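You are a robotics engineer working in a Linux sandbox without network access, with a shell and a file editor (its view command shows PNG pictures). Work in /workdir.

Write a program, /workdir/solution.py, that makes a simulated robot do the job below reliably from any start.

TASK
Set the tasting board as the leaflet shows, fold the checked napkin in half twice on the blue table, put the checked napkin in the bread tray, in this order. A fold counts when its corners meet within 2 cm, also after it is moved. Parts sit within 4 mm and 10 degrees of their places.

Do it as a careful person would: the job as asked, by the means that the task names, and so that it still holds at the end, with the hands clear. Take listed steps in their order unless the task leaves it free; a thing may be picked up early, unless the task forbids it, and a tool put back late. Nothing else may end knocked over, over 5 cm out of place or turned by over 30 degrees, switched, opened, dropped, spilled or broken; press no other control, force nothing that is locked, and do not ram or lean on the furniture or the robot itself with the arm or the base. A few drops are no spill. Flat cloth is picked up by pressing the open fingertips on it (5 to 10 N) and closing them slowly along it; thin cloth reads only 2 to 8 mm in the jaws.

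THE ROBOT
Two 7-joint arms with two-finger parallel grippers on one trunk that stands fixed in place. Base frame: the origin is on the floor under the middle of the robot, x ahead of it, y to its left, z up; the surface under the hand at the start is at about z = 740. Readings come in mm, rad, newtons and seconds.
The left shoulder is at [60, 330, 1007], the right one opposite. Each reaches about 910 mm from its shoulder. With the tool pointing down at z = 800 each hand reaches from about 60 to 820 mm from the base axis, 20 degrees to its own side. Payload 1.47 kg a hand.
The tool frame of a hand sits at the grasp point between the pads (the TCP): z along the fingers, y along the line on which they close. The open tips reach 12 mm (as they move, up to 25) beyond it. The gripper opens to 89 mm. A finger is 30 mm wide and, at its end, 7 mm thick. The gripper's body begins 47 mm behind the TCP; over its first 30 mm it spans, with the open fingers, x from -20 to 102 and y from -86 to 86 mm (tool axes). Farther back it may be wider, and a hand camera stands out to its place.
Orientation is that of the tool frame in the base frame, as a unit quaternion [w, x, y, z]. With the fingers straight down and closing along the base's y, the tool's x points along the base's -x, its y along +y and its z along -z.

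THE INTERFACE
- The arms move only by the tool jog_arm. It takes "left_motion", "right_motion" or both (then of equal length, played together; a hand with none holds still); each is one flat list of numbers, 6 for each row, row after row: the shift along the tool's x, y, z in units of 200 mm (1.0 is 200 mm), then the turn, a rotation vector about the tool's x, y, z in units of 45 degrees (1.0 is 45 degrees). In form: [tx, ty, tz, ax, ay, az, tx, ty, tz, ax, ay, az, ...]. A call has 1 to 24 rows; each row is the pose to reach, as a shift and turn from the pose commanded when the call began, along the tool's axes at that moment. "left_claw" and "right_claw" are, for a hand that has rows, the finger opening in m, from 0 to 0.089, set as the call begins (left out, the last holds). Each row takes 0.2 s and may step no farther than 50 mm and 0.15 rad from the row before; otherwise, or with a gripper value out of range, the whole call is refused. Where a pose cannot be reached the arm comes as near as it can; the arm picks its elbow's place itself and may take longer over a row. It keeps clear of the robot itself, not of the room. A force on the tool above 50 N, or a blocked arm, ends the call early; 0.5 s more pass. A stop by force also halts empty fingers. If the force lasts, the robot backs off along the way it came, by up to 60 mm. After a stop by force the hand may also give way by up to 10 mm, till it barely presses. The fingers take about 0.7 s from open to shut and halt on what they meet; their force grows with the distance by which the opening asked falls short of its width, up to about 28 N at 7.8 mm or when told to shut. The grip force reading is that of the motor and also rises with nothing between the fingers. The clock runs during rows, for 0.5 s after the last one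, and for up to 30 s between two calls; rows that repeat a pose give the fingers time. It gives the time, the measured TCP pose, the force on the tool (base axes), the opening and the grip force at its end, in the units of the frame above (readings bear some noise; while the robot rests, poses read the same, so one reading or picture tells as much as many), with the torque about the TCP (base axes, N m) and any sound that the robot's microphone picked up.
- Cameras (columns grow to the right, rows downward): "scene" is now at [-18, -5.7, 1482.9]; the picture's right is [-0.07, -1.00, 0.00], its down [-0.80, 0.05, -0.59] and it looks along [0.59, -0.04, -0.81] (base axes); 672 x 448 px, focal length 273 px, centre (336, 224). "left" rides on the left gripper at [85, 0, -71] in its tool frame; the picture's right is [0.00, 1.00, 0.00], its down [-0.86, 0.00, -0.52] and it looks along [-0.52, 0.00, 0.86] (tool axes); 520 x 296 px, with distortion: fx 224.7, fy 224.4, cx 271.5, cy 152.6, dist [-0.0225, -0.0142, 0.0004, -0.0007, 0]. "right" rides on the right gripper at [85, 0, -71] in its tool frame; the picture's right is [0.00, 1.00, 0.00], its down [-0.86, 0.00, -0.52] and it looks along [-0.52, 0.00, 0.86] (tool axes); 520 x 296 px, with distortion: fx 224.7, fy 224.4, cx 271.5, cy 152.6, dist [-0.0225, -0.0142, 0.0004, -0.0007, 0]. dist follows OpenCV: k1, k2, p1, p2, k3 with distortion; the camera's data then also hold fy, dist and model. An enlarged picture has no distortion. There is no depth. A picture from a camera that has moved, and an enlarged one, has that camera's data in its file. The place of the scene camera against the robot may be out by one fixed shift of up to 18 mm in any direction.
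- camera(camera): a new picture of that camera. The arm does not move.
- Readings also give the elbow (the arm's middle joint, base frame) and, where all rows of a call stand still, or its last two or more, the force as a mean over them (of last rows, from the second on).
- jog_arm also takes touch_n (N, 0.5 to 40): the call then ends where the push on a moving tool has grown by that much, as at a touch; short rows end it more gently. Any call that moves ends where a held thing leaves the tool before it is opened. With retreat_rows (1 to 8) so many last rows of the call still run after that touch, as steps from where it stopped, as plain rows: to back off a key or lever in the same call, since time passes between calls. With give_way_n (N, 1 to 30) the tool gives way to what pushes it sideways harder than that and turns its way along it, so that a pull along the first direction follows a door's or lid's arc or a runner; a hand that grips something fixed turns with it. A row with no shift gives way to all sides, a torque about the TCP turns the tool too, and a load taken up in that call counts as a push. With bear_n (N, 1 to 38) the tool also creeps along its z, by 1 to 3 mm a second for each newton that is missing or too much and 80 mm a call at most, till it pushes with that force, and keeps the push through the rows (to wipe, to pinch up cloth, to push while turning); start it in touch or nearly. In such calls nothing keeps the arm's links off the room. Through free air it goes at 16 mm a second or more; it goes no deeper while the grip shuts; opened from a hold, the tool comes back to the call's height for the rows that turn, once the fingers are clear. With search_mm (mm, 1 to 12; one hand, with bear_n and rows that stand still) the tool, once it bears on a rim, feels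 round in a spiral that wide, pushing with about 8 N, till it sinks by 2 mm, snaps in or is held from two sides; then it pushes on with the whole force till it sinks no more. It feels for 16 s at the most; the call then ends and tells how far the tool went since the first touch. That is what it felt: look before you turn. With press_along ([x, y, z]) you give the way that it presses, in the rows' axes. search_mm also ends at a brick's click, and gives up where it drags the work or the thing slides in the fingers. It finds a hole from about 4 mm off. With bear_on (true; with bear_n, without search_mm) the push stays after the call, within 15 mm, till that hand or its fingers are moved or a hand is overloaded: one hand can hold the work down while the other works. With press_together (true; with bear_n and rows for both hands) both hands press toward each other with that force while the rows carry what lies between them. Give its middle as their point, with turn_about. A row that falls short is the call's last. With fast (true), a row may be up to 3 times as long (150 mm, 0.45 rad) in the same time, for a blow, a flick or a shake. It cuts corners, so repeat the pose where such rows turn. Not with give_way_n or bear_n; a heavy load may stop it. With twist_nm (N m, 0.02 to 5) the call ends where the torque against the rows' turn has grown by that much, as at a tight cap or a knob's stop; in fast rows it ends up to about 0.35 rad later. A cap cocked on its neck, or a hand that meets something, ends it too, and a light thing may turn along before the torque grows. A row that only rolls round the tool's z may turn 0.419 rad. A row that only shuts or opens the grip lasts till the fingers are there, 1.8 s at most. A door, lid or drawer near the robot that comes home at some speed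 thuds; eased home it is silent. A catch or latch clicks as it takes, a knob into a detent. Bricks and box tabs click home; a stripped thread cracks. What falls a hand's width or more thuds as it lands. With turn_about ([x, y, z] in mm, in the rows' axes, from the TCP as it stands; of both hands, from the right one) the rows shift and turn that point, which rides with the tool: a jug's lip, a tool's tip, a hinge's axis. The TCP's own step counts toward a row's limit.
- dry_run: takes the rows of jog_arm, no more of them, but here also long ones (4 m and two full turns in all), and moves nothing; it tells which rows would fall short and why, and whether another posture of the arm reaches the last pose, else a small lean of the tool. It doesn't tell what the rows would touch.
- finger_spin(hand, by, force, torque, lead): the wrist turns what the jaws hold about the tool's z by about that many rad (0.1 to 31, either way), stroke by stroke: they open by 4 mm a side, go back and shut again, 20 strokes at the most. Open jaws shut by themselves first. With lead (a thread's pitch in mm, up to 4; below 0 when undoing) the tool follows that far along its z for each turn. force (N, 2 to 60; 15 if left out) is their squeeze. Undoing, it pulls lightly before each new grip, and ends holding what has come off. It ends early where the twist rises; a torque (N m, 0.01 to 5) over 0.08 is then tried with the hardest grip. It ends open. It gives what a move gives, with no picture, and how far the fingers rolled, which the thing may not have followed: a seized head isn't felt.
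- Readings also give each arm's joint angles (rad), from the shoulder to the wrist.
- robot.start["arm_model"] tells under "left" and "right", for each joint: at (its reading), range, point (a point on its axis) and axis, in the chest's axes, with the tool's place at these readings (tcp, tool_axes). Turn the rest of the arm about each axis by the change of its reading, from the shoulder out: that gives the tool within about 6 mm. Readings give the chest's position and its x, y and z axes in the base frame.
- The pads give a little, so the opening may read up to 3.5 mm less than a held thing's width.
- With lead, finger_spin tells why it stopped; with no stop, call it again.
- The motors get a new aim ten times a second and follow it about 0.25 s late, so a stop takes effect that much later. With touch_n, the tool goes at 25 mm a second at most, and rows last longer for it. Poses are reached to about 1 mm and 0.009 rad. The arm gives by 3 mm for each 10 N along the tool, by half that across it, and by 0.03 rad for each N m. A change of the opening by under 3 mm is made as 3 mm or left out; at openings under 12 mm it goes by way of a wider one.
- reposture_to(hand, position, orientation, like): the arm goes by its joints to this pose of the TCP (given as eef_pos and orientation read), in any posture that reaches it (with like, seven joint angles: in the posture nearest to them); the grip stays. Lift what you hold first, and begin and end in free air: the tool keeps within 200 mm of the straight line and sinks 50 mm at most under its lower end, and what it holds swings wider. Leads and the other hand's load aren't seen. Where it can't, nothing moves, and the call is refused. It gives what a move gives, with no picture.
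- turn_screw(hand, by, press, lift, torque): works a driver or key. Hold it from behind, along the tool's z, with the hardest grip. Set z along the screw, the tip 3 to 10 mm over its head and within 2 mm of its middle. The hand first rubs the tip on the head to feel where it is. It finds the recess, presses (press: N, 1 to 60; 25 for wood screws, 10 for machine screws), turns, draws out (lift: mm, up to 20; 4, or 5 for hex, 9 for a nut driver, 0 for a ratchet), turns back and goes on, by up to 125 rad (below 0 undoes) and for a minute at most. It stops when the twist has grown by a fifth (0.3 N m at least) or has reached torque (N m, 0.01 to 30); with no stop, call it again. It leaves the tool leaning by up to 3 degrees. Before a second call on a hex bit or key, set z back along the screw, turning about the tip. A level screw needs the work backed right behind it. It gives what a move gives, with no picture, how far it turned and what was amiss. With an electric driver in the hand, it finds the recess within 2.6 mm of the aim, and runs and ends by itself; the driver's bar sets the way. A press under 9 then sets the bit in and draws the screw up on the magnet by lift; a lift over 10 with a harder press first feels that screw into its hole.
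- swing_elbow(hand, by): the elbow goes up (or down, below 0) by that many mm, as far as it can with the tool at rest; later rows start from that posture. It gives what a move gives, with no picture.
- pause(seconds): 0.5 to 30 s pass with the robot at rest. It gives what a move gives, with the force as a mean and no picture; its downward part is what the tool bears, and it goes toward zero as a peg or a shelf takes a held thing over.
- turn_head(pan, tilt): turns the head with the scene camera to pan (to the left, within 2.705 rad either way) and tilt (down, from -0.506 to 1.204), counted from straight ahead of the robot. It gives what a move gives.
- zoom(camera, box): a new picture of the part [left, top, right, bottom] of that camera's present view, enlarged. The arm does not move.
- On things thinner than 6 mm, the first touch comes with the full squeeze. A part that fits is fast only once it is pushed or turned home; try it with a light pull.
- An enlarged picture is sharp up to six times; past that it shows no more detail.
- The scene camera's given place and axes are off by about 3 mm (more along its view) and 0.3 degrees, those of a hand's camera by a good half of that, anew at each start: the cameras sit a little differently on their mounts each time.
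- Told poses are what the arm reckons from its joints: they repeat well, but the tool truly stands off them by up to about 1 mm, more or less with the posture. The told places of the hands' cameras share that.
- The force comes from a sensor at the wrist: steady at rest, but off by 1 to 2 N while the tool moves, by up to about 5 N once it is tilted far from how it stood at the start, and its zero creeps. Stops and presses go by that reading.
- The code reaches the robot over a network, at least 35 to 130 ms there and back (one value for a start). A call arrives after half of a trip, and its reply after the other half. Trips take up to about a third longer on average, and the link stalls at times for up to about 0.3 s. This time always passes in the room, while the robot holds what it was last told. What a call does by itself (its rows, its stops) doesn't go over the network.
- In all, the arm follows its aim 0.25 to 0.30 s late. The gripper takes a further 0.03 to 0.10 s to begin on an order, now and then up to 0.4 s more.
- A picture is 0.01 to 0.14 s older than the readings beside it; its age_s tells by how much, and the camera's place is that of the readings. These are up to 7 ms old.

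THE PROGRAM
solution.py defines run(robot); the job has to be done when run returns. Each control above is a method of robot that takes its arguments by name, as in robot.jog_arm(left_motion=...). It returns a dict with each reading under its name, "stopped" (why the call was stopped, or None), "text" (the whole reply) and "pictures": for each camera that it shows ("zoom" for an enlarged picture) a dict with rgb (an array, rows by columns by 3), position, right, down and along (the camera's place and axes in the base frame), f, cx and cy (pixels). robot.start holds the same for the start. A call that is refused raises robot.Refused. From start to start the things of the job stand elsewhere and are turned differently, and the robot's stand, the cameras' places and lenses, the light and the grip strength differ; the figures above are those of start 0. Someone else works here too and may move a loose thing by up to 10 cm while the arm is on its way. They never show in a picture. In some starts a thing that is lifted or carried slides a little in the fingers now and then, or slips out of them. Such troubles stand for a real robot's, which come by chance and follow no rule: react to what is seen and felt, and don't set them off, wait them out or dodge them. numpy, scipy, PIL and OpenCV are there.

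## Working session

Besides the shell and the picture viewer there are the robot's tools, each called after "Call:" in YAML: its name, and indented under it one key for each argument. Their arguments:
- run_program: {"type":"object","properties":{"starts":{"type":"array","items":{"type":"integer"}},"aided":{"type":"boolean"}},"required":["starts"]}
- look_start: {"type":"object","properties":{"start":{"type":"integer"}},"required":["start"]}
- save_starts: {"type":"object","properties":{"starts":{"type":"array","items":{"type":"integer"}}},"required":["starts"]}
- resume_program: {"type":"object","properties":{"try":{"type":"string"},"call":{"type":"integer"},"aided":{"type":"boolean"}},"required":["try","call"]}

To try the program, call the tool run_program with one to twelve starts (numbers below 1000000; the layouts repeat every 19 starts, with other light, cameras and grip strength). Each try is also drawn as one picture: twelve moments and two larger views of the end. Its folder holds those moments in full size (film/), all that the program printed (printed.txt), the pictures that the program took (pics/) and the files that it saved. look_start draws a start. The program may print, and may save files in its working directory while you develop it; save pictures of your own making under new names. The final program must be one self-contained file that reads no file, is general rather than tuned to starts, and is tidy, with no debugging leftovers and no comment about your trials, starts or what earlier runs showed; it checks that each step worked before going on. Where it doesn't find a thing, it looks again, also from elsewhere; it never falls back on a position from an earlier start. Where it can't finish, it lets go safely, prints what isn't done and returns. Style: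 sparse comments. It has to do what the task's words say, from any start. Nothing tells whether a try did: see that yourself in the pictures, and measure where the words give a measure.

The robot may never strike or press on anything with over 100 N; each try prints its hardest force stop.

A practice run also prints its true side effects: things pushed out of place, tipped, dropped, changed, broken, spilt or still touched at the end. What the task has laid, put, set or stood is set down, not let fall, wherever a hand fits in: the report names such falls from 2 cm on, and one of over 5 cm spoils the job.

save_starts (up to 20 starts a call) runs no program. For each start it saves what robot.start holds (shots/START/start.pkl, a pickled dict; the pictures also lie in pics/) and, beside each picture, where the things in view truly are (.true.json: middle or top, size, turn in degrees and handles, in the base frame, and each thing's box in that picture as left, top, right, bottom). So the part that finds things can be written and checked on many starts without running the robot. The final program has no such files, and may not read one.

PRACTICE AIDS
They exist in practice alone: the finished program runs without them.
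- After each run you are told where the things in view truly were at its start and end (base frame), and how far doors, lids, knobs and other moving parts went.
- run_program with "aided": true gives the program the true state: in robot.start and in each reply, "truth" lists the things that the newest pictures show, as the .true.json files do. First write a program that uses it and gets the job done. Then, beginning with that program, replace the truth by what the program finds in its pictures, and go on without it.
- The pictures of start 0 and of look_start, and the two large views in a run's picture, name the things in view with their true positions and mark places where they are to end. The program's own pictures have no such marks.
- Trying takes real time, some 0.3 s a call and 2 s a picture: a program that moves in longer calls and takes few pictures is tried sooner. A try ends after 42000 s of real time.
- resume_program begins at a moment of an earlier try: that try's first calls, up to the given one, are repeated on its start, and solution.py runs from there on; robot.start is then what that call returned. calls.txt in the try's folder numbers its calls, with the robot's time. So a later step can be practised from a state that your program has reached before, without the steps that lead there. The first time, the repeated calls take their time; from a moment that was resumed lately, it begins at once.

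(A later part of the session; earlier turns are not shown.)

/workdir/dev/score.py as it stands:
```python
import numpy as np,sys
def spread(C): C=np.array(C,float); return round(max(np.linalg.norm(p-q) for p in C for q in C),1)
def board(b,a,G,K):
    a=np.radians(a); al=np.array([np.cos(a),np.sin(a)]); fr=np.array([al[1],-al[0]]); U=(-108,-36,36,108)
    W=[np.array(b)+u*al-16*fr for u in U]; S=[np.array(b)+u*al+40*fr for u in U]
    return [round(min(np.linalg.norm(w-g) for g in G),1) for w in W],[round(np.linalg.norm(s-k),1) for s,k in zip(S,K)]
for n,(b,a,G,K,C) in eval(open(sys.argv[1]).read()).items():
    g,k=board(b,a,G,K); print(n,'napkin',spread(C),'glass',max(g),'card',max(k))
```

Call:
run_program:
  starts: [335,336,337,338,339,340,341,342,343,344,345,346]

```text
start 335: the program ran to its end; ended at 561 s after 390 calls; force stops 0; side effects: none; picture: runs/229_start335/film.png
truly, at the start (base frame, mm): beer tasting board middle [602.0, -334.0, 751.0], turned 88.0 degrees; tasting glass middle [427.0, -155.0, 784.0], turned 2.0 degrees; wheat beer card middle [320.0, -308.0, 770.0], turned -90.0 degrees; tasting glass middle [471.0, -327.0, 784.0], turned 115.0 degrees; pale beer card middle [320.0, -176.0, 770.0], turned -90.0 degrees; tasting glass middle [422.0, -235.0, 784.0], turned -71.0 degrees; amber beer card middle [320.0, -374.0, 770.0], turned -90.0 degrees; tasting glass middle [437.0, -491.0, 784.0], turned 147.0 degrees; hoppy beer card middle [320.0, -242.0, 770.0], turned -90.0 degrees; checked napkin middle [449.0, 94.0, 740.0], its own corners [[266.0, 283.0, 741.0], [263.0, -79.0, 741.0], [623.0, -89.0, 741.0], [626.0, 274.0, 741.0]], 100% lying open; blue table top [595.0, 70.0, 740.0], turned -90.0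 degrees; bread tray top [488.0, 428.0, 745.0], turned -92.0 degrees; bread tray middle [488.0, 428.0, 755.0], turned -92.0 degrees
truly, at the end (base frame, mm): beer tasting board middle [602.0, -334.0, 751.0], turned 88.0 degrees; tasting glass middle [584.0, -370.0, 793.0], turned 3.0 degrees; wheat beer card middle [640.0, -444.0, 774.0], turned 88.0 degrees; tasting glass middle [588.0, -298.0, 793.0], turned 116.0 degrees; pale beer card middle [643.0, -372.0, 774.0], turned 88.0 degrees; tasting glass middle [591.0, -225.0, 793.0], turned -70.0 degrees; amber beer card middle [646.0, -299.0, 774.0], turned 88.0 degrees; tasting glass middle [582.0, -440.0, 793.0], turned 148.0 degrees; hoppy beer card middle [649.0, -227.0, 774.0], turned 88.0 degrees; checked napkin middle [490.0, 437.0, 749.0], its own corners [[552.0, 328.0, 747.0], [542.0, 329.0, 748.0], [550.0, 334.0, 755.0], [556.0, 337.0, 746.0]], 26% lying open; blue table top [595.0, 70.0, 740.0], turned -90.0 degrees; bread tray top [488.0, 428.0, 745.0], turned -92.0 degrees; bread tray middle [488.0, 428.0, 755.0], turned -92.0 degrees

start 336: the program ran to its end; ended at 931 s after 627 calls; force stops 0; side effects: none; picture: runs/229_start336/film.png
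truly, at the start (base frame, mm): beer tasting board middle [720.0, -357.0, 751.0], turned 90.0 degrees; tasting glass middle [601.0, -241.0, 784.0], turned 94.0 degrees; wheat beer card middle [420.0, -308.0, 770.0], turned -90.0 degrees; tasting glass middle [556.0, -419.0, 784.0], turned 150.0 degrees; pale beer card middle [420.0, -175.0, 770.0], turned -90.0 degrees; tasting glass middle [369.0, -139.0, 784.0], turned 109.0 degrees; amber beer card middle [420.0, -374.0, 770.0], turned -90.0 degrees; tasting glass middle [541.0, -335.0, 784.0], turned 166.0 degrees; hoppy beer card middle [420.0, -242.0, 770.0], turned -90.0 degrees; checked napkin middle [585.0, 50.0, 740.0], its own corners [[402.0, 240.0, 741.0], [399.0, -123.0, 741.0], [759.0, -133.0, 741.0], [762.0, 230.0, 741.0]], 100% lying open; blue table top [695.0, 70.0, 740.0], turned -90.0 degrees; bread tray top [612.0, 435.0, 745.0], turned -103.0 degrees
truly, at the end (base frame, mm): beer tasting board middle [720.0, -357.0, 751.0], turned 91.0 degrees; tasting glass middle [703.0, -249.0, 793.0], turned 93.0 degrees; wheat beer card middle [759.0, -464.0, 774.0], turned 91.0 degrees; tasting glass middle [704.0, -393.0, 793.0], turned 149.0 degrees; pale beer card middle [760.0, -392.0, 774.0], turned 91.0 degrees; tasting glass middle [705.0, -464.0, 793.0], turned 78.0 degrees; amber beer card middle [759.0, -321.0, 774.0], turned 91.0 degrees; tasting glass middle [703.0, -322.0, 793.0], turned 166.0 degrees; hoppy beer card middle [759.0, -248.0, 774.0], turned -89.0 degrees; checked napkin middle [606.0, 440.0, 749.0], its own corners [[636.0, 312.0, 747.0], [635.0, 327.0, 748.0], [638.0, 328.0, 755.0], [639.0, 322.0, 746.0]], 26% lying open; blue table top [695.0, 70.0, 740.0], turned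 -90.0 degrees; bread tray top [612.0, 435.0, 745.0], turned -103.0 degrees; bread tray middle [612.0, 435.0, 755.0], turned -103.0 degrees
an arm was stopped: stopped in row 23 (right hand): the held thing left the tool; the commanded pose is now the measured one; trying again
an arm was stopped: stopped in row 12 (right hand): the held thing left the tool; the commanded pose is now the measured one; trying again

start 337: the program ran to its end; ended at 631 s after 434 calls; force stops 0; side effects: none; picture: runs/229_start337/film.png
truly, at the start (base frame, mm): beer tasting board middle [657.0, -221.0, 751.0], turned -80.0 degrees; tasting glass middle [494.0, -111.0, 784.0], turned 54.0 degrees; wheat beer card middle [370.0, -258.0, 770.0], turned -90.0 degrees; tasting glass middle [312.0, -174.0, 784.0], turned -94.0 degrees; pale beer card middle [370.0, -125.0, 770.0], turned -90.0 degrees; tasting glass middle [333.0, -453.0, 784.0], turned 179.0 degrees; amber beer card middle [370.0, -324.0, 770.0], turned -90.0 degrees; tasting glass middle [489.0, -415.0, 784.0], turned -59.0 degrees; hoppy beer card middle [370.0, -192.0, 770.0], turned -90.0 degrees; checked napkin middle [507.0, 146.0, 740.0], its own corners [[312.0, 323.0, 741.0], [333.0, -39.0, 741.0], [693.0, -25.0, 741.0], [671.0, 338.0, 741.0]], 100% lying open; blue table top [645.0, 120.0, 740.0], turned -90.0 degrees; bread tray top [541.0, 522.0, 745.0], turned -97.0 degrees
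truly, at the end (base frame, mm): beer tasting board middle [657.0, -221.0, 751.0], turned -80.0 degrees; tasting glass middle [654.0, -111.0, 793.0], turned 54.0 degrees; wheat beer card middle [597.0, -122.0, 774.0], turned -80.0 degrees; tasting glass middle [667.0, -181.0, 793.0], turned -144.0 degrees; pale beer card middle [609.0, -192.0, 774.0], turned -80.0 degrees; tasting glass middle [680.0, -252.0, 793.0], turned 179.0 degrees; amber beer card middle [622.0, -264.0, 774.0], turned -80.0 degrees; tasting glass middle [692.0, -324.0, 793.0], turned -60.0 degrees; hoppy beer card middle [636.0, -335.0, 774.0], turned -80.0 degrees; checked napkin middle [534.0, 530.0, 749.0], its own corners [[578.0, 410.0, 747.0], [576.0, 419.0, 748.0], [578.0, 420.0, 754.0], [583.0, 420.0, 746.0]], 26% lying open; blue table top [645.0, 120.0, 740.0], turned -90.0 degrees; bread tray top [541.0, 522.0, 745.0], turned -97.0 degrees; bread tray middle [541.0, 522.0, 755.0], turned -97.0 degrees
an arm was stopped: stopped in row 1 (right hand): the held thing left the tool; the commanded pose is now the measured one; trying again

start 338: the program ran to its end; ended at 548 s after 384 calls; force stops 0; side effects: none; picture: runs/229_start338/film.png
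truly, at the start (base frame, mm): beer tasting board middle [661.0, -245.0, 751.0], turned -96.0 degrees; tasting glass middle [476.0, -230.0, 784.0], turned 130.0 degrees; wheat beer card middle [370.0, -308.0, 770.0], turned -90.0 degrees; tasting glass middle [460.0, -464.0, 784.0], turned -94.0 degrees; pale beer card middle [370.0, -175.0, 770.0], turned -90.0 degrees; tasting glass middle [503.0, -381.0, 784.0], turned -138.0 degrees; amber beer card middle [370.0, -374.0, 770.0], turned -90.0 degrees; tasting glass middle [366.0, -462.0, 784.0], turned 103.0 degrees; hoppy beer card middle [370.0, -242.0, 770.0], turned -90.0 degrees; checked napkin middle [537.0, 73.0, 741.0], its own corners [[364.0, 270.0, 741.0], [344.0, -92.0, 741.0], [698.0, -112.0, 770.0], [723.0, 243.0, 741.0]], 100% lying open; blue table top [645.0, 70.0, 740.0], turned -90.0 degrees; bread tray top [574.0, 426.0, 745.0], turned -84.0 degrees; leaflet middle [860.0, -248.0, 873.0], turned -86.0 degrees
truly, at the end (base frame, mm): beer tasting board middle [661.0, -245.0, 751.0], turned -96.0 degrees; tasting glass middle [674.0, -283.0, 793.0], turned 129.0 degrees; wheat beer card middle [630.0, -133.0, 774.0], turned -96.0 degrees; tasting glass middle [682.0, -210.0, 793.0], turned -94.0 degrees; pale beer card middle [623.0, -204.0, 774.0], turned -96.0 degrees; tasting glass middle [667.0, -354.0, 793.0], turned -138.0 degrees; amber beer card middle [616.0, -277.0, 774.0], turned -96.0 degrees; tasting glass middle [687.0, -138.0, 793.0], turned 103.0 degrees; hoppy beer card middle [609.0, -347.0, 774.0], turned -96.0 degrees; checked napkin middle [571.0, 433.0, 748.0], its own corners [[638.0, 326.0, 747.0], [635.0, 330.0, 748.0], [638.0, 335.0, 754.0], [639.0, 334.0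, 746.0]], 26% lying open; blue table top [645.0, 70.0, 740.0], turned -90.0 degrees; bread tray top [574.0, 426.0, 745.0], turned -84.0 degrees; bread tray middle [574.0, 426.0, 755.0], turned -84.0 degrees

start 339: the program ran to its end; ended at 528 s after 386 calls; force stops 0; side effects: none; picture: runs/229_start339/film.png
truly, at the start (base frame, mm): beer tasting board middle [588.0, -335.0, 751.0], turned -88.0 degrees; tasting glass middle [470.0, -224.0, 784.0], turned -151.0 degrees; wheat beer card middle [370.0, -358.0, 770.0], turned -90.0 degrees; tasting glass middle [288.0, -329.0, 784.0], turned 54.0 degrees; pale beer card middle [370.0, -225.0, 770.0], turned -90.0 degrees; tasting glass middle [470.0, -486.0, 784.0], turned 116.0 degrees; amber beer card middle [370.0, -424.0, 770.0], turned -90.0 degrees; tasting glass middle [383.0, -516.0, 784.0], turned 156.0 degrees; hoppy beer card middle [370.0, -292.0, 770.0], turned -90.0 degrees; checked napkin middle [517.0, 52.0, 740.0], its own corners [[343.0, 249.0, 741.0], [323.0, -113.0, 741.0], [682.0, -139.0, 741.0], [702.0, 224.0, 741.0]], 100% lying open; blue table top [645.0, 20.0, 740.0], turned -90.0 degrees; bread tray top [602.0, 439.0, 745.0], turned -107.0 degrees
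truly, at the end (base frame, mm): beer tasting board middle [588.0, -335.0, 751.0], turned -88.0 degrees; tasting glass middle [601.0, -226.0, 793.0], turned -151.0 degrees; wheat beer card middle [542.0, -228.0, 774.0], turned -88.0 degrees; tasting glass middle [602.0, -298.0, 793.0], turned 54.0 degrees; pale beer card middle [544.0, -300.0, 774.0], turned -88.0 degrees; tasting glass middle [607.0, -442.0, 793.0], turned 116.0 degrees; amber beer card middle [547.0, -372.0, 774.0], turned -88.0 degrees; tasting glass middle [605.0, -369.0, 793.0], turned 156.0 degrees; hoppy beer card middle [549.0, -444.0, 774.0], turned -88.0 degrees; checked napkin middle [600.0, 447.0, 749.0], its own corners [[618.0, 318.0, 747.0], [615.0, 330.0, 748.0], [620.0, 332.0, 755.0], [624.0, 329.0, 746.0]], 27% lying open; blue table top [645.0, 20.0, 740.0], turned -90.0 degrees; bread tray top [602.0, 439.0, 745.0], turned -107.0 degrees; bread tray middle [602.0, 439.0, 755.0], turned -107.0 degrees; domed lid middle [530.0, 885.0, 748.0], turned -90.0 degrees

start 340: the program ran to its end; ended at 610 s after 399 calls; force stops 0; side effects: none; picture: runs/229_start340/film.png
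truly, at the start (base frame, mm): beer tasting board middle [696.0, -337.0, 751.0], turned 71.0 degrees; tasting glass middle [493.0, -179.0, 784.0], turned -18.0 degrees; wheat beer card middle [420.0, -358.0, 770.0], turned -90.0 degrees; tasting glass middle [534.0, -323.0, 784.0], turned -154.0 degrees; pale beer card middle [420.0, -225.0, 770.0], turned -90.0 degrees; tasting glass middle [474.0, -523.0, 784.0], turned 129.0 degrees; amber beer card middle [420.0, -424.0, 770.0], turned -90.0 degrees; tasting glass middle [352.0, -210.0, 784.0], turned -144.0 degrees; hoppy beer card middle [420.0, -292.0, 770.0], turned -90.0 degrees; checked napkin middle [563.0, 62.0, 740.0], its own corners [[379.0, 250.0, 741.0], [378.0, -112.0, 741.0], [738.0, -120.0, 741.0], [739.0, 243.0, 741.0]], 100% lying open; blue table top [695.0, 20.0, 740.0], turned -90.0 degrees; bread tray top [591.0, 406.0, 745.0], turned -87.0 degrees; bread tray middle [591.0, 406.0, 755.0], turned -87.0 degrees
truly, at the end (base frame, mm): beer tasting board middle [696.0, -337.0, 751.0], turned 71.0 degrees; tasting glass middle [717.0, -229.0, 793.0], turned -18.0 degrees; wheat beer card middle [699.0, -453.0, 774.0], turned 71.0 degrees; tasting glass middle [669.0, -364.0, 793.0], turned -154.0 degrees; pale beer card middle [724.0, -384.0, 774.0], turned 71.0 degrees; tasting glass middle [645.0, -433.0, 793.0], turned 129.0 degrees; amber beer card middle [748.0, -317.0, 774.0], turned 71.0 degrees; tasting glass middle [693.0, -296.0, 793.0], turned -144.0 degrees; hoppy beer card middle [770.0, -248.0, 774.0], turned 71.0 degrees; checked napkin middle [586.0, 413.0, 748.0], its own corners [[644.0, 301.0, 747.0], [643.0, 307.0, 748.0], [647.0, 311.0, 753.0], [645.0, 309.0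, 746.0]], 26% lying open; blue table top [695.0, 20.0, 740.0], turned -90.0 degrees; bread tray top [591.0, 406.0, 745.0], turned -87.0 degrees; bread tray middle [591.0, 406.0, 755.0], turned -87.0 degrees

start 341: the program ran to its end; ended at 540 s after 407 calls; force stops 0; side effects: none; picture: runs/229_start341/film.png
truly, at the start (base frame, mm): beer tasting board middle [626.0, -311.0, 751.0], turned -85.0 degrees; tasting glass middle [494.0, -225.0, 784.0], turned 0.0 degrees; wheat beer card middle [370.0, -358.0, 770.0], turned -90.0 degrees; tasting glass middle [292.0, -270.0, 784.0], turned 32.0 degrees; pale beer card middle [370.0, -225.0, 770.0], turned -90.0 degrees; tasting glass middle [502.0, -345.0, 784.0], turned 157.0 degrees; amber beer card middle [370.0, -424.0, 770.0], turned -90.0 degrees; tasting glass middle [429.0, -526.0, 784.0], turned 22.0 degrees; hoppy beer card middle [370.0, -292.0, 770.0], turned -90.0 degrees; checked napkin middle [563.0, 48.0, 741.0], its own corners [[376.0, 233.0, 741.0], [381.0, -130.0, 741.0], [733.0, -127.0, 760.0], [735.0, 232.0, 741.0]], 100% lying open; blue table top [645.0, 20.0, 740.0], turned -90.0 degrees; bread tray top [642.0, 448.0, 745.0], turned -93.0 degrees
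truly, at the end (base frame, mm): beer tasting board middle [626.0, -311.0, 751.0], turned -85.0 degrees; tasting glass middle [631.0, -202.0, 793.0], turned 0.0 degrees; wheat beer card middle [574.0, -207.0, 774.0], turned -85.0 degrees; tasting glass middle [639.0, -273.0, 793.0], turned 31.0 degrees; pale beer card middle [580.0, -278.0, 774.0], turned -85.0 degrees; tasting glass middle [645.0, -344.0, 793.0], turned 157.0 degrees; amber beer card middle [587.0, -351.0, 774.0], turned -85.0 degrees; tasting glass middle [652.0, -416.0, 793.0], turned 22.0 degrees; hoppy beer card middle [593.0, -423.0, 774.0], turned -85.0 degrees; checked napkin middle [634.0, 456.0, 748.0], its own corners [[679.0, 337.0, 747.0], [674.0, 340.0, 748.0], [678.0, 345.0, 755.0], [682.0, 348.0, 746.0]], 26% lying open; blue table top [645.0, 20.0, 740.0], turned -90.0 degrees; bread tray top [642.0, 448.0, 745.0], turned -93.0 degrees; domed lid middle [530.0, 885.0, 748.0], turned -90.0 degrees

start 342: the program ran to its end; ended at 597 s after 409 calls; force stops 0; side effects: none; picture: runs/229_start342/film.png
truly, at the start (base frame, mm): beer tasting board middle [652.0, -414.0, 751.0], turned -76.0 degrees; tasting glass middle [509.0, -237.0, 784.0], turned 14.0 degrees; wheat beer card middle [370.0, -408.0, 770.0], turned -90.0 degrees; tasting glass middle [485.0, -345.0, 784.0], turned -122.0 degrees; pale beer card middle [370.0, -275.0, 770.0], turned -90.0 degrees; tasting glass middle [328.0, -417.0, 784.0], turned -3.0 degrees; amber beer card middle [370.0, -474.0, 770.0], turned -90.0 degrees; tasting glass middle [508.0, -478.0, 784.0], turned 24.0 degrees; hoppy beer card middle [370.0, -342.0, 770.0], turned -90.0 degrees; checked napkin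 middle [516.0, 5.0, 740.0], its own corners [[325.0, 186.0, 741.0], [338.0, -176.0, 741.0], [698.0, -170.0, 741.0], [685.0, 193.0, 741.0]], 100% lying open; blue table top [645.0, -30.0, 740.0], turned -90.0 degrees; bread tray top [602.0, 366.0, 745.0], turned -98.0 degrees
truly, at the end (base frame, mm): beer tasting board middle [653.0, -414.0, 751.0], turned -77.0 degrees; tasting glass middle [643.0, -305.0, 793.0], turned 13.0 degrees; wheat beer card middle [587.0, -320.0, 774.0], turned -77.0 degrees; tasting glass middle [660.0, -376.0, 793.0], turned -122.0 degrees; pale beer card middle [603.0, -389.0, 774.0], turned -77.0 degrees; tasting glass middle [693.0, -515.0, 793.0], turned 94.0 degrees; amber beer card middle [620.0, -459.0, 774.0], turned -77.0 degrees; tasting glass middle [676.0, -445.0, 793.0], turned 26.0 degrees; hoppy beer card middle [637.0, -529.0, 774.0], turned -76.0 degrees; checked napkin middle [592.0, 377.0, 749.0], its own corners [[635.0, 257.0, 747.0], [635.0, 269.0, 748.0], [641.0, 269.0, 752.0], [639.0, 266.0, 746.0]], 26% lying open; blue table top [645.0, -30.0, 740.0], turned -90.0 degrees; bread tray top [602.0, 366.0, 745.0], turned -98.0 degrees; domed lid middle [530.0, 835.0, 748.0], turned -90.0 degrees

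start 343: the program ran to its end; ended at 745 s after 532 calls; force stops 0; side effects: none; picture: runs/229_start343/film.png
truly, at the start (base frame, mm): beer tasting board middle [581.0, -243.0, 751.0], turned -89.0 degrees; tasting glass middle [434.0, -136.0, 784.0], turned -58.0 degrees; wheat beer card middle [270.0, -308.0, 770.0], turned -90.0 degrees; tasting glass middle [343.0, -161.0, 784.0], turned 49.0 degrees; pale beer card middle [270.0, -176.0, 770.0], turned -90.0 degrees; tasting glass middle [436.0, -263.0, 784.0], turned 97.0 degrees; amber beer card middle [270.0, -374.0, 770.0], turned -90.0 degrees; tasting glass middle [471.0, -399.0, 784.0], turned -46.0 degrees; hoppy beer card middle [270.0, -242.0, 770.0], turned -90.0 degrees; checked napkin middle [396.0, 107.0, 740.0], its own corners [[216.0, 299.0, 741.0], [207.0, -63.0, 741.0], [567.0, -79.0, 741.0], [576.0, 284.0, 741.0]], 100% lying open; blue table top [545.0, 70.0, 740.0], turned -90.0 degrees; bread tray top [434.0, 472.0, 745.0], turned -92.0 degrees
truly, at the end (base frame, mm): beer tasting board middle [581.0, -243.0, 751.0], turned -89.0 degrees; tasting glass middle [596.0, -135.0, 793.0], turned -57.0 degrees; wheat beer card middle [536.0, -136.0, 774.0], turned -89.0 degrees; tasting glass middle [596.0, -206.0, 793.0], turned 48.0 degrees; pale beer card middle [538.0, -209.0, 774.0], turned -89.0 degrees; tasting glass middle [598.0, -278.0, 793.0], turned 98.0 degrees; amber beer card middle [540.0, -279.0, 774.0], turned -88.0 degrees; tasting glass middle [600.0, -349.0, 793.0], turned -45.0 degrees; hoppy beer card middle [542.0, -352.0, 774.0], turned -89.0 degrees; checked napkin middle [428.0, 486.0, 749.0], its own corners [[479.0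, 370.0, 747.0], [481.0, 380.0, 748.0], [483.0, 379.0, 753.0], [480.0, 379.0, 746.0]], 26% lying open; blue table top [545.0, 70.0, 740.0], turned -90.0 degrees; bread tray top [434.0, 472.0, 745.0], turned -92.0 degrees; bread tray middle [434.0, 472.0, 755.0], turned -92.0 degrees
the glass is not where it was; trying again
an arm was stopped: stopped in row 1 (right hand): the held thing left the tool; the commanded pose is now the measured one; trying again
an arm was stopped: stopped in row 12 (right hand): the held thing left the tool; the commanded pose is now the measured one; trying again

start 344: the program ran to its end; ended at 547 s after 415 calls; force stops 0; side effects: none; picture: runs/229_start344/film.png
truly, at the start (base frame, mm): beer tasting board middle [658.0, -467.0, 751.0], turned -83.0 degrees; tasting glass middle [503.0, -349.0, 784.0], turned -160.0 degrees; wheat beer card middle [370.0, -458.0, 770.0], turned -90.0 degrees; tasting glass middle [437.0, -478.0, 784.0], turned 7.0 degrees; pale beer card middle [370.0, -325.0, 770.0], turned -90.0 degrees; tasting glass middle [297.0, -544.0, 784.0], turned 68.0 degrees; amber beer card middle [370.0, -524.0, 770.0], turned -90.0 degrees; tasting glass middle [490.0, -584.0, 784.0], turned -143.0 degrees; hoppy beer card middle [370.0, -392.0, 770.0], turned -90.0 degrees; checked napkin middle [557.0, -44.0, 740.0], its own corners [[376.0, 147.0, 741.0], [369.0, -215.0, 741.0], [729.0, -229.0, 741.0], [735.0, 134.0, 742.0]], 100% lying open; blue table top [645.0, -80.0, 740.0], turned -90.0 degrees; bread tray top [636.0, 301.0, 745.0], turned -116.0 degrees; leaflet middle [850.0, -415.0, 873.0], turned -89.0 degrees
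truly, at the end (base frame, mm): beer tasting board middle [659.0, -467.0, 751.0], turned -83.0 degrees; tasting glass middle [663.0, -357.0, 793.0], turned -159.0 degrees; wheat beer card middle [605.0, -365.0, 774.0], turned -83.0 degrees; tasting glass middle [671.0, -428.0, 793.0], turned 6.0 degrees; pale beer card middle [613.0, -436.0, 774.0], turned -83.0 degrees; tasting glass middle [680.0, -500.0, 793.0], turned 67.0 degrees; amber beer card middle [622.0, -508.0, 774.0], turned -83.0 degrees; tasting glass middle [689.0, -572.0, 793.0], turned -144.0 degrees; hoppy beer card middle [630.0, -579.0, 774.0], turned -83.0 degrees; checked napkin middle [630.0, 307.0, 748.0], its own corners [[643.0, 181.0, 747.0], [642.0, 186.0, 748.0], [649.0, 191.0, 755.0], [646.0, 187.0, 746.0]], 27% lying open; blue table top [645.0, -80.0, 740.0], turned -90.0 degrees; bread tray top [636.0, 301.0, 745.0], turned -116.0 degrees; domed lid middle [530.0, 785.0, 748.0], turned -90.0 degrees; strawberry tiramisu cup middle [530.0, 875.0, 770.0], turned -50.0 degrees
an arm was stopped: stopped in row 4 (right hand): the held thing left the tool; the commanded pose is now the measured one; trying again

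start 345: the program ran to its end; ended at 634 s after 463 calls; force stops 0; side effects: none; picture: runs/229_start345/film.png
truly, at the start (base frame, mm): beer tasting board middle [560.0, -363.0, 751.0], turned 84.0 degrees; tasting glass middle [421.0, -231.0, 784.0], turned -117.0 degrees; wheat beer card middle [320.0, -408.0, 770.0], turned -90.0 degrees; tasting glass middle [411.0, -433.0, 784.0], turned 49.0 degrees; pale beer card middle [320.0, -276.0, 770.0], turned -90.0 degrees; tasting glass middle [495.0, -581.0, 784.0], turned -148.0 degrees; amber beer card middle [320.0, -474.0, 770.0], turned -90.0 degrees; tasting glass middle [243.0, -188.0, 784.0], turned 128.0 degrees; hoppy beer card middle [320.0, -342.0, 770.0], turned -90.0 degrees; checked napkin middle [515.0, -3.0, 740.0], its own corners [[330.0, 184.0, 741.0], [331.0, -179.0, 741.0], [691.0, -184.0, 741.0], [690.0, 179.0, 741.0]], 100% lying open; blue table top [595.0, -30.0, 740.0], turned -90.0 degrees; bread tray top [434.0, 385.0, 745.0], turned -77.0 degrees; leaflet middle [802.0, -252.0, 873.0], turned -92.0 degrees
truly, at the end (base frame, mm): beer tasting board middle [565.0, -363.0, 751.0], turned 84.0 degrees; tasting glass middle [559.0, -253.0, 793.0], turned -117.0 degrees; wheat beer card middle [596.0, -475.0, 774.0], turned 84.0 degrees; tasting glass middle [545.0, -397.0, 793.0], turned 50.0 degrees; pale beer card middle [604.0, -402.0, 774.0], turned 84.0 degrees; tasting glass middle [538.0, -468.0, 793.0], turned -149.0 degrees; amber beer card middle [610.0, -331.0, 774.0], turned 84.0 degrees; tasting glass middle [552.0, -326.0, 793.0], turned 129.0 degrees; hoppy beer card middle [618.0, -259.0, 774.0], turned 84.0 degrees; checked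 napkin middle [427.0, 391.0, 748.0], its own corners [[518.0, 296.0, 747.0], [507.0, 306.0, 748.0], [509.0, 308.0, 755.0], [517.0, 308.0, 746.0]], 26% lying open; blue table top [595.0, -30.0, 740.0], turned -90.0 degrees; bread tray top [434.0, 385.0, 745.0], turned -77.0 degrees; bread tray middle [434.0, 385.0, 755.0], turned -77.0 degrees; domed lid middle [480.0, 835.0, 748.0], turned -90.0 degrees; domed lid middle [570.0, 835.0, 748.0], turned -90.0 degrees
the yellow card does not stand in its slot; trying again
the card is not in the hand; trying again

start 346: the program ran to its end; ended at 544 s after 418 calls; force stops 0; side effects: none; picture: runs/229_start346/film.png
truly, at the start (base frame, mm): beer tasting board middle [598.0, -326.0, 751.0], turned -107.0 degrees; tasting glass middle [364.0, -201.0, 784.0], turned -99.0 degrees; wheat beer card middle [320.0, -358.0, 770.0], turned -90.0 degrees; tasting glass middle [454.0, -187.0, 784.0], turned -111.0 degrees; pale beer card middle [320.0, -226.0, 770.0], turned -90.0 degrees; tasting glass middle [405.0, -360.0, 784.0], turned 149.0 degrees; amber beer card middle [320.0, -424.0, 770.0], turned -90.0 degrees; tasting glass middle [523.0, -531.0, 784.0], turned 93.0 degrees; hoppy beer card middle [320.0, -292.0, 770.0], turned -90.0 degrees; checked napkin middle [475.0, 45.0, 740.0], its own corners [[291.0, 234.0, 741.0], [290.0, -129.0, 741.0], [650.0, -138.0, 741.0], [651.0, 226.0, 741.0]], 100% lying open; blue table top [595.0, 20.0, 740.0], turned -90.0 degrees; bread tray top [501.0, 438.0, 745.0], turned -75.0 degrees
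truly, at the end (base frame, mm): beer tasting board middle [598.0, -326.0, 751.0], turned -107.0 degrees; tasting glass middle [625.0, -295.0, 793.0], turned -69.0 degrees; wheat beer card middle [589.0, -210.0, 774.0], turned -107.0 degrees; tasting glass middle [646.0, -226.0, 793.0], turned -111.0 degrees; pale beer card middle [568.0, -279.0, 774.0], turned -107.0 degrees; tasting glass middle [604.0, -364.0, 793.0], turned 149.0 degrees; amber beer card middle [547.0, -349.0, 774.0], turned -107.0 degrees; tasting glass middle [581.0, -433.0, 793.0], turned 93.0 degrees; hoppy beer card middle [527.0, -416.0, 774.0], turned -107.0 degrees; checked napkin middle [499.0, 445.0, 748.0], its own corners [[589.0, 357.0, 747.0], [581.0, 358.0, 748.0], [585.0, 365.0, 754.0], [591.0, 364.0, 746.0]], 26% lying open; blue table top [595.0, 20.0, 740.0], turned -90.0 degrees; bread tray top [501.0, 438.0, 745.0], turned -75.0 degrees; bread tray middle [501.0, 438.0, 755.0], turned -75.0 degrees; domed lid middle [480.0, 885.0, 748.0], turned -90.0 degrees
```

```bash
cd /workdir && cat > /tmp/r229.txt <<'E'
{335:((602,-334),88,[(584,-370),(588,-298),(591,-225),(582,-440)],[(640,-444),(643,-372),(646,-299),(649,-227)],[[552,328,747],[542,329,748],[550,334,755],[556,337,746]]),
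336:((720,-357),90.5,[(703,-249),(704,-393),(705,-464),(703,-322)],[(759,-464),(760,-392),(759,-321),(759,-248)],[[636,312,747],[635,327,748],[638,328,755],[639,322,746]]),
337:((657,-221),-80,[(654,-111),(667,-181),(680,-252),(692,-324)],[(597,-122),(609,-192),(622,-264),(636,-335)],[[578,410,747],[576,419,748],[578,420,754],[583,420,746]]),
338:((661,-245),-96,[(674,-283),(682,-210),(667,-354),(687,-138)],[(630,-133),(623,-204),(616,-277),(609,-347)],[[638,326,747],[635,330,748],[638,335,754],[639,334,746]]),
339:((588,-335),-88,[(601,-226),(602,-298),(607,-442),(605,-369)],[(542,-228),(544,-300),(547,-372),(549,-444)],[[618,318,747],[615,330,748],[620,332,755],[624,329,746]]),
340:((696,-337),71,[(717,-229),(669,-364),(645,-433),(693,-296)],[(699,-453),(724,-384),(748,-317),(770,-248)],[[644,301,747],[643,307,748],[647,311,753],[645,309,746]]),
341:((626,-311),-85,[(631,-202),(639,-273),(645,-344),(652,-416)],[(574,-207),(580,-278),(587,-351),(593,-423)],[[679,337,747],[674,340,748],[678,345,755],[682,348,746]]),
342:((653,-414),-76.6,[(643,-305),(660,-376),(693,-515),(676,-445)],[(587,-320),(603,-389),(620,-459),(637,-529)],[[635,257,747],[635,269,748],[641,269,752],[639,266,746]]),
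343:((581,-243),-89,[(596,-135),(596,-206),(598,-278),(600,-349)],[(536,-136),(538,-209),(540,-279),(542,-352)],[[479,370,747],[481,380,748],[483,379,753],[480,379,746]]),
344:((659,-467),-83,[(663,-357),(671,-428),(680,-500),(689,-572)],[(605,-365),(613,-436),(622,-508),(630,-579)],[[643,181,747],[642,186,748],[649,191,755],[646,187,746]]),
345:((565,-363),84,[(559,-253),(545,-397),(538,-468),(552,-326)],[(596,-475),(604,-402),(610,-331),(618,-259)],[[518,296,747],[507,306,748],[509,308,755],[517,308,746]]),
346:((598,-326),-107,[(625,-295),(646,-226),(604,-364),(581,-433)],[(589,-210),(568,-279),(547,-349),(527,-416)],[[589,357,747],[581,358,748],[585,365,754],[591,364,746]])}
E
python dev/score.py /tmp/r229.txt; cat runs/229_start336/printed.txt; ls runs/229_start336 runs/229_start336/film
```

```text
335 napkin 16.2 glass 1.4 card 3.3
336 napkin 18.0 glass 1.1 card 2.0
337 napkin 12.2 glass 1.9 card 2.4
338 napkin 11.4 glass 1.7 card 2.5
339 napkin 16.2 glass 1.4 card 2.8
340 napkin 12.0 glass 1.8 card 2.7
341 napkin 11.5 glass 1.5 card 3.1
342 napkin 14.3 glass 1.0 card 2.8
343 napkin 11.5 glass 2.0 card 3.1
344 napkin 14.1 glass 1.5 card 2.5
345 napkin 17.0 glass 1.7 card 3.1
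346 napkin 11.8 glass 1.8 card 2.5
an arm was stopped: stopped in row 23 (right hand): the held thing left the tool; the commanded pose is now the measured one; trying again
an arm was stopped: stopped in row 12 (right hand): the held thing left the tool; the commanded pose is now the measured one; trying again
runs/229_start336:
calls.txt
film
film.png
pics
printed.txt
solution.py

runs/229_start336/film:
00_0s.png
01_46s.png
02_82s.png
03_133s.png
04_211s.png
05_335s.png
06_468s.png
07_648s.png
08_775s.png
09_858s.png
10_907s.png
11_931s.png
```

View /workdir/runs/229_start336/film.png

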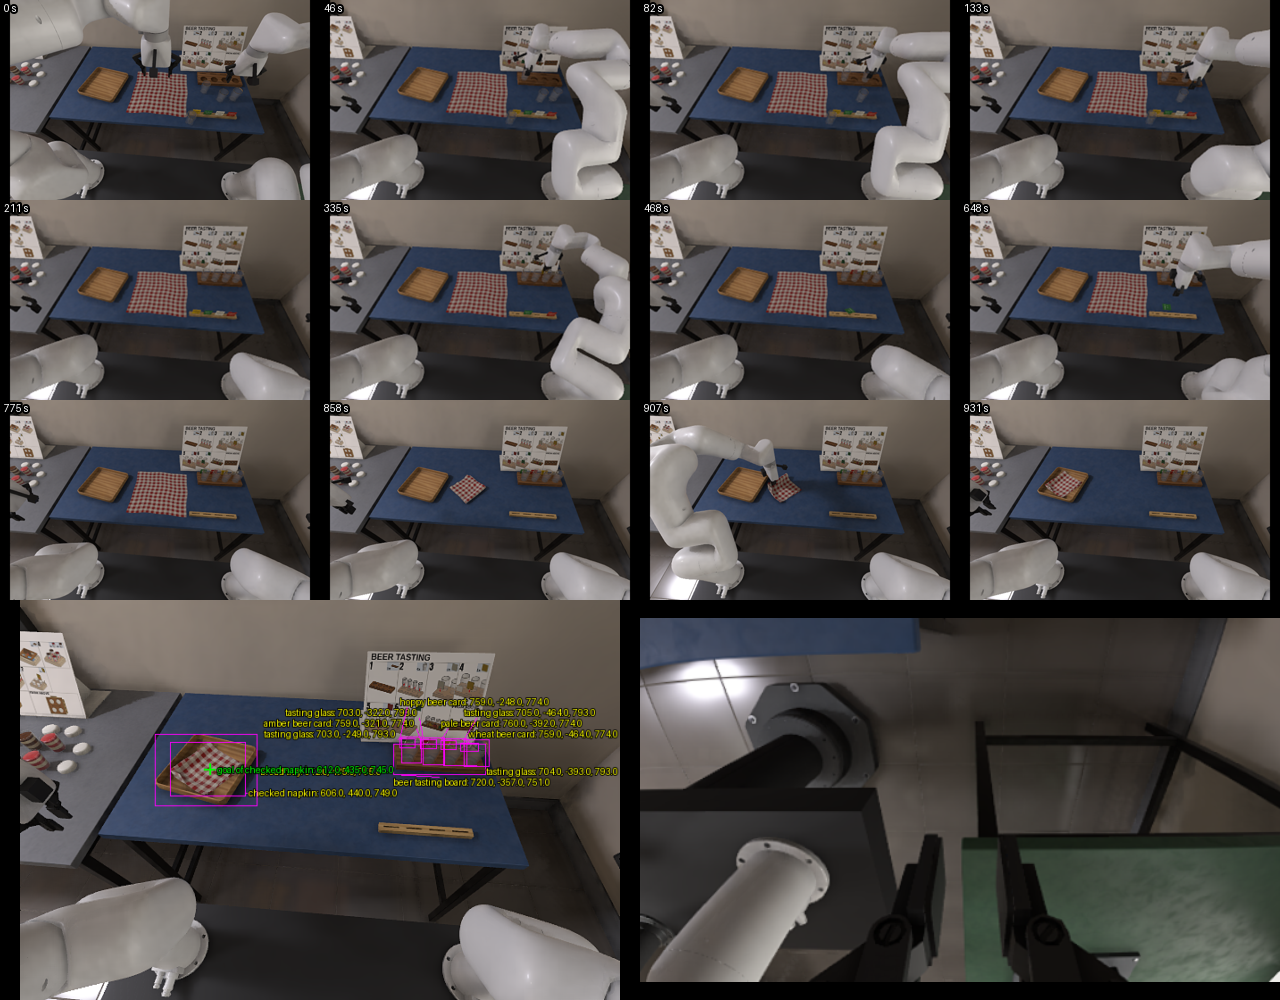

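```bash
cd /workdir && cmp solution.py runs/229_start336/solution.py && echo "same as tested" && python -m py_compile solution.py && grep -nE "open\(|imwrite|imread|pickle|\.save\(|truth|np\.load|DEBUG|TODO" solution.py; grep -nE "^(import|from) " solution.py; grep -n "print(" solution.py; grep -nE "#" solution.py | head -40; grep -niE "start [0-9]|trial|earlier run|layout" solution.py; for d in runs/228_* runs/229_*; do echo "$d: $(grep -c 'left the tool' $d/printed.txt) slips, $(wc -l < $d/printed.txt) lines"; done
```

```text
same as tested
5:import contextlib
6:import itertools
7:import math
9:import cv2
10:import numpy as np
11:from scipy import ndimage, sparse
12:from scipy.sparse.csgraph import dijkstra
13:from scipy.spatial import KDTree
14:from scipy.spatial.transform import Rotation
1390:            print(f"{problem}; trying again")
1774:        print(f"Stopped: {problem}. Not done: {', '.join(to_do)}.")
20:OPEN = 89.0  # the widest opening
21:SHUT = 24.6  # how far the shut fingertips stand beyond the TCP
30:# ---------------------------------------------------------------- geometry
109:# ---------------------------------------------------------------- pictures
209:# ---------------------------------------------------------------- the robot
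392:# ---------------------------------------------------------------- seeing the napkin
473:# ---------------------------------------------------------------- seeing the board and its parts
480:# the cards in the leaflet's order, each with the mix of log colours that brings it out
756:    if support < (25 if before else 45):  # glasses in the wells hide many of its edges
858:# ---------------------------------------------------------------- setting the board
1155:    arms.shift_by([R], [0, 0, 0], rest=8, give_way_n=3)  # frees a finger that has closed on something fixed
1352:    if found:  # a card that has dropped in may look right and still sit on the rim
1374:    lean = 0.08 * board.front  # keeps the opening finger off the glass
1439:# ---------------------------------------------------------------- folding the napkin
1628:    arms.grip({R: 24}, rest=1)  # first, or the taut cloth pulls the corners aside
1655:# ---------------------------------------------------------------- putting the napkin in the tray
1761:# ---------------------------------------------------------------- the job
runs/228_start350: 1 slips, 1 lines
runs/228_start353: 0 slips, 0 lines
runs/228_start357: 0 slips, 0 lines
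runs/228_start359: 0 slips, 1 lines
runs/228_start364: 1 slips, 1 lines
runs/228_start365: 0 slips, 0 lines
runs/228_start372: 1 slips, 1 lines
runs/228_start378: 0 slips, 0 lines
runs/228_start391: 0 slips, 0 lines
runs/228_start397: 1 slips, 1 lines
runs/228_start410: 0 slips, 0 lines
runs/228_start416: 0 slips, 0 lines
runs/229_start335: 0 slips, 0 lines
runs/229_start336: 2 slips, 2 lines
runs/229_start337: 1 slips, 1 lines
runs/229_start338: 0 slips, 0 lines
runs/229_start339: 0 slips, 0 lines
runs/229_start340: 0 slips, 0 lines
runs/229_start341: 0 slips, 0 lines
runs/229_start342: 0 slips, 0 lines
runs/229_start343: 2 slips, 3 lines
runs/229_start344: 1 slips, 1 lines
runs/229_start345: 0 slips, 2 lines
runs/229_start346: 0 slips, 0 lines
```

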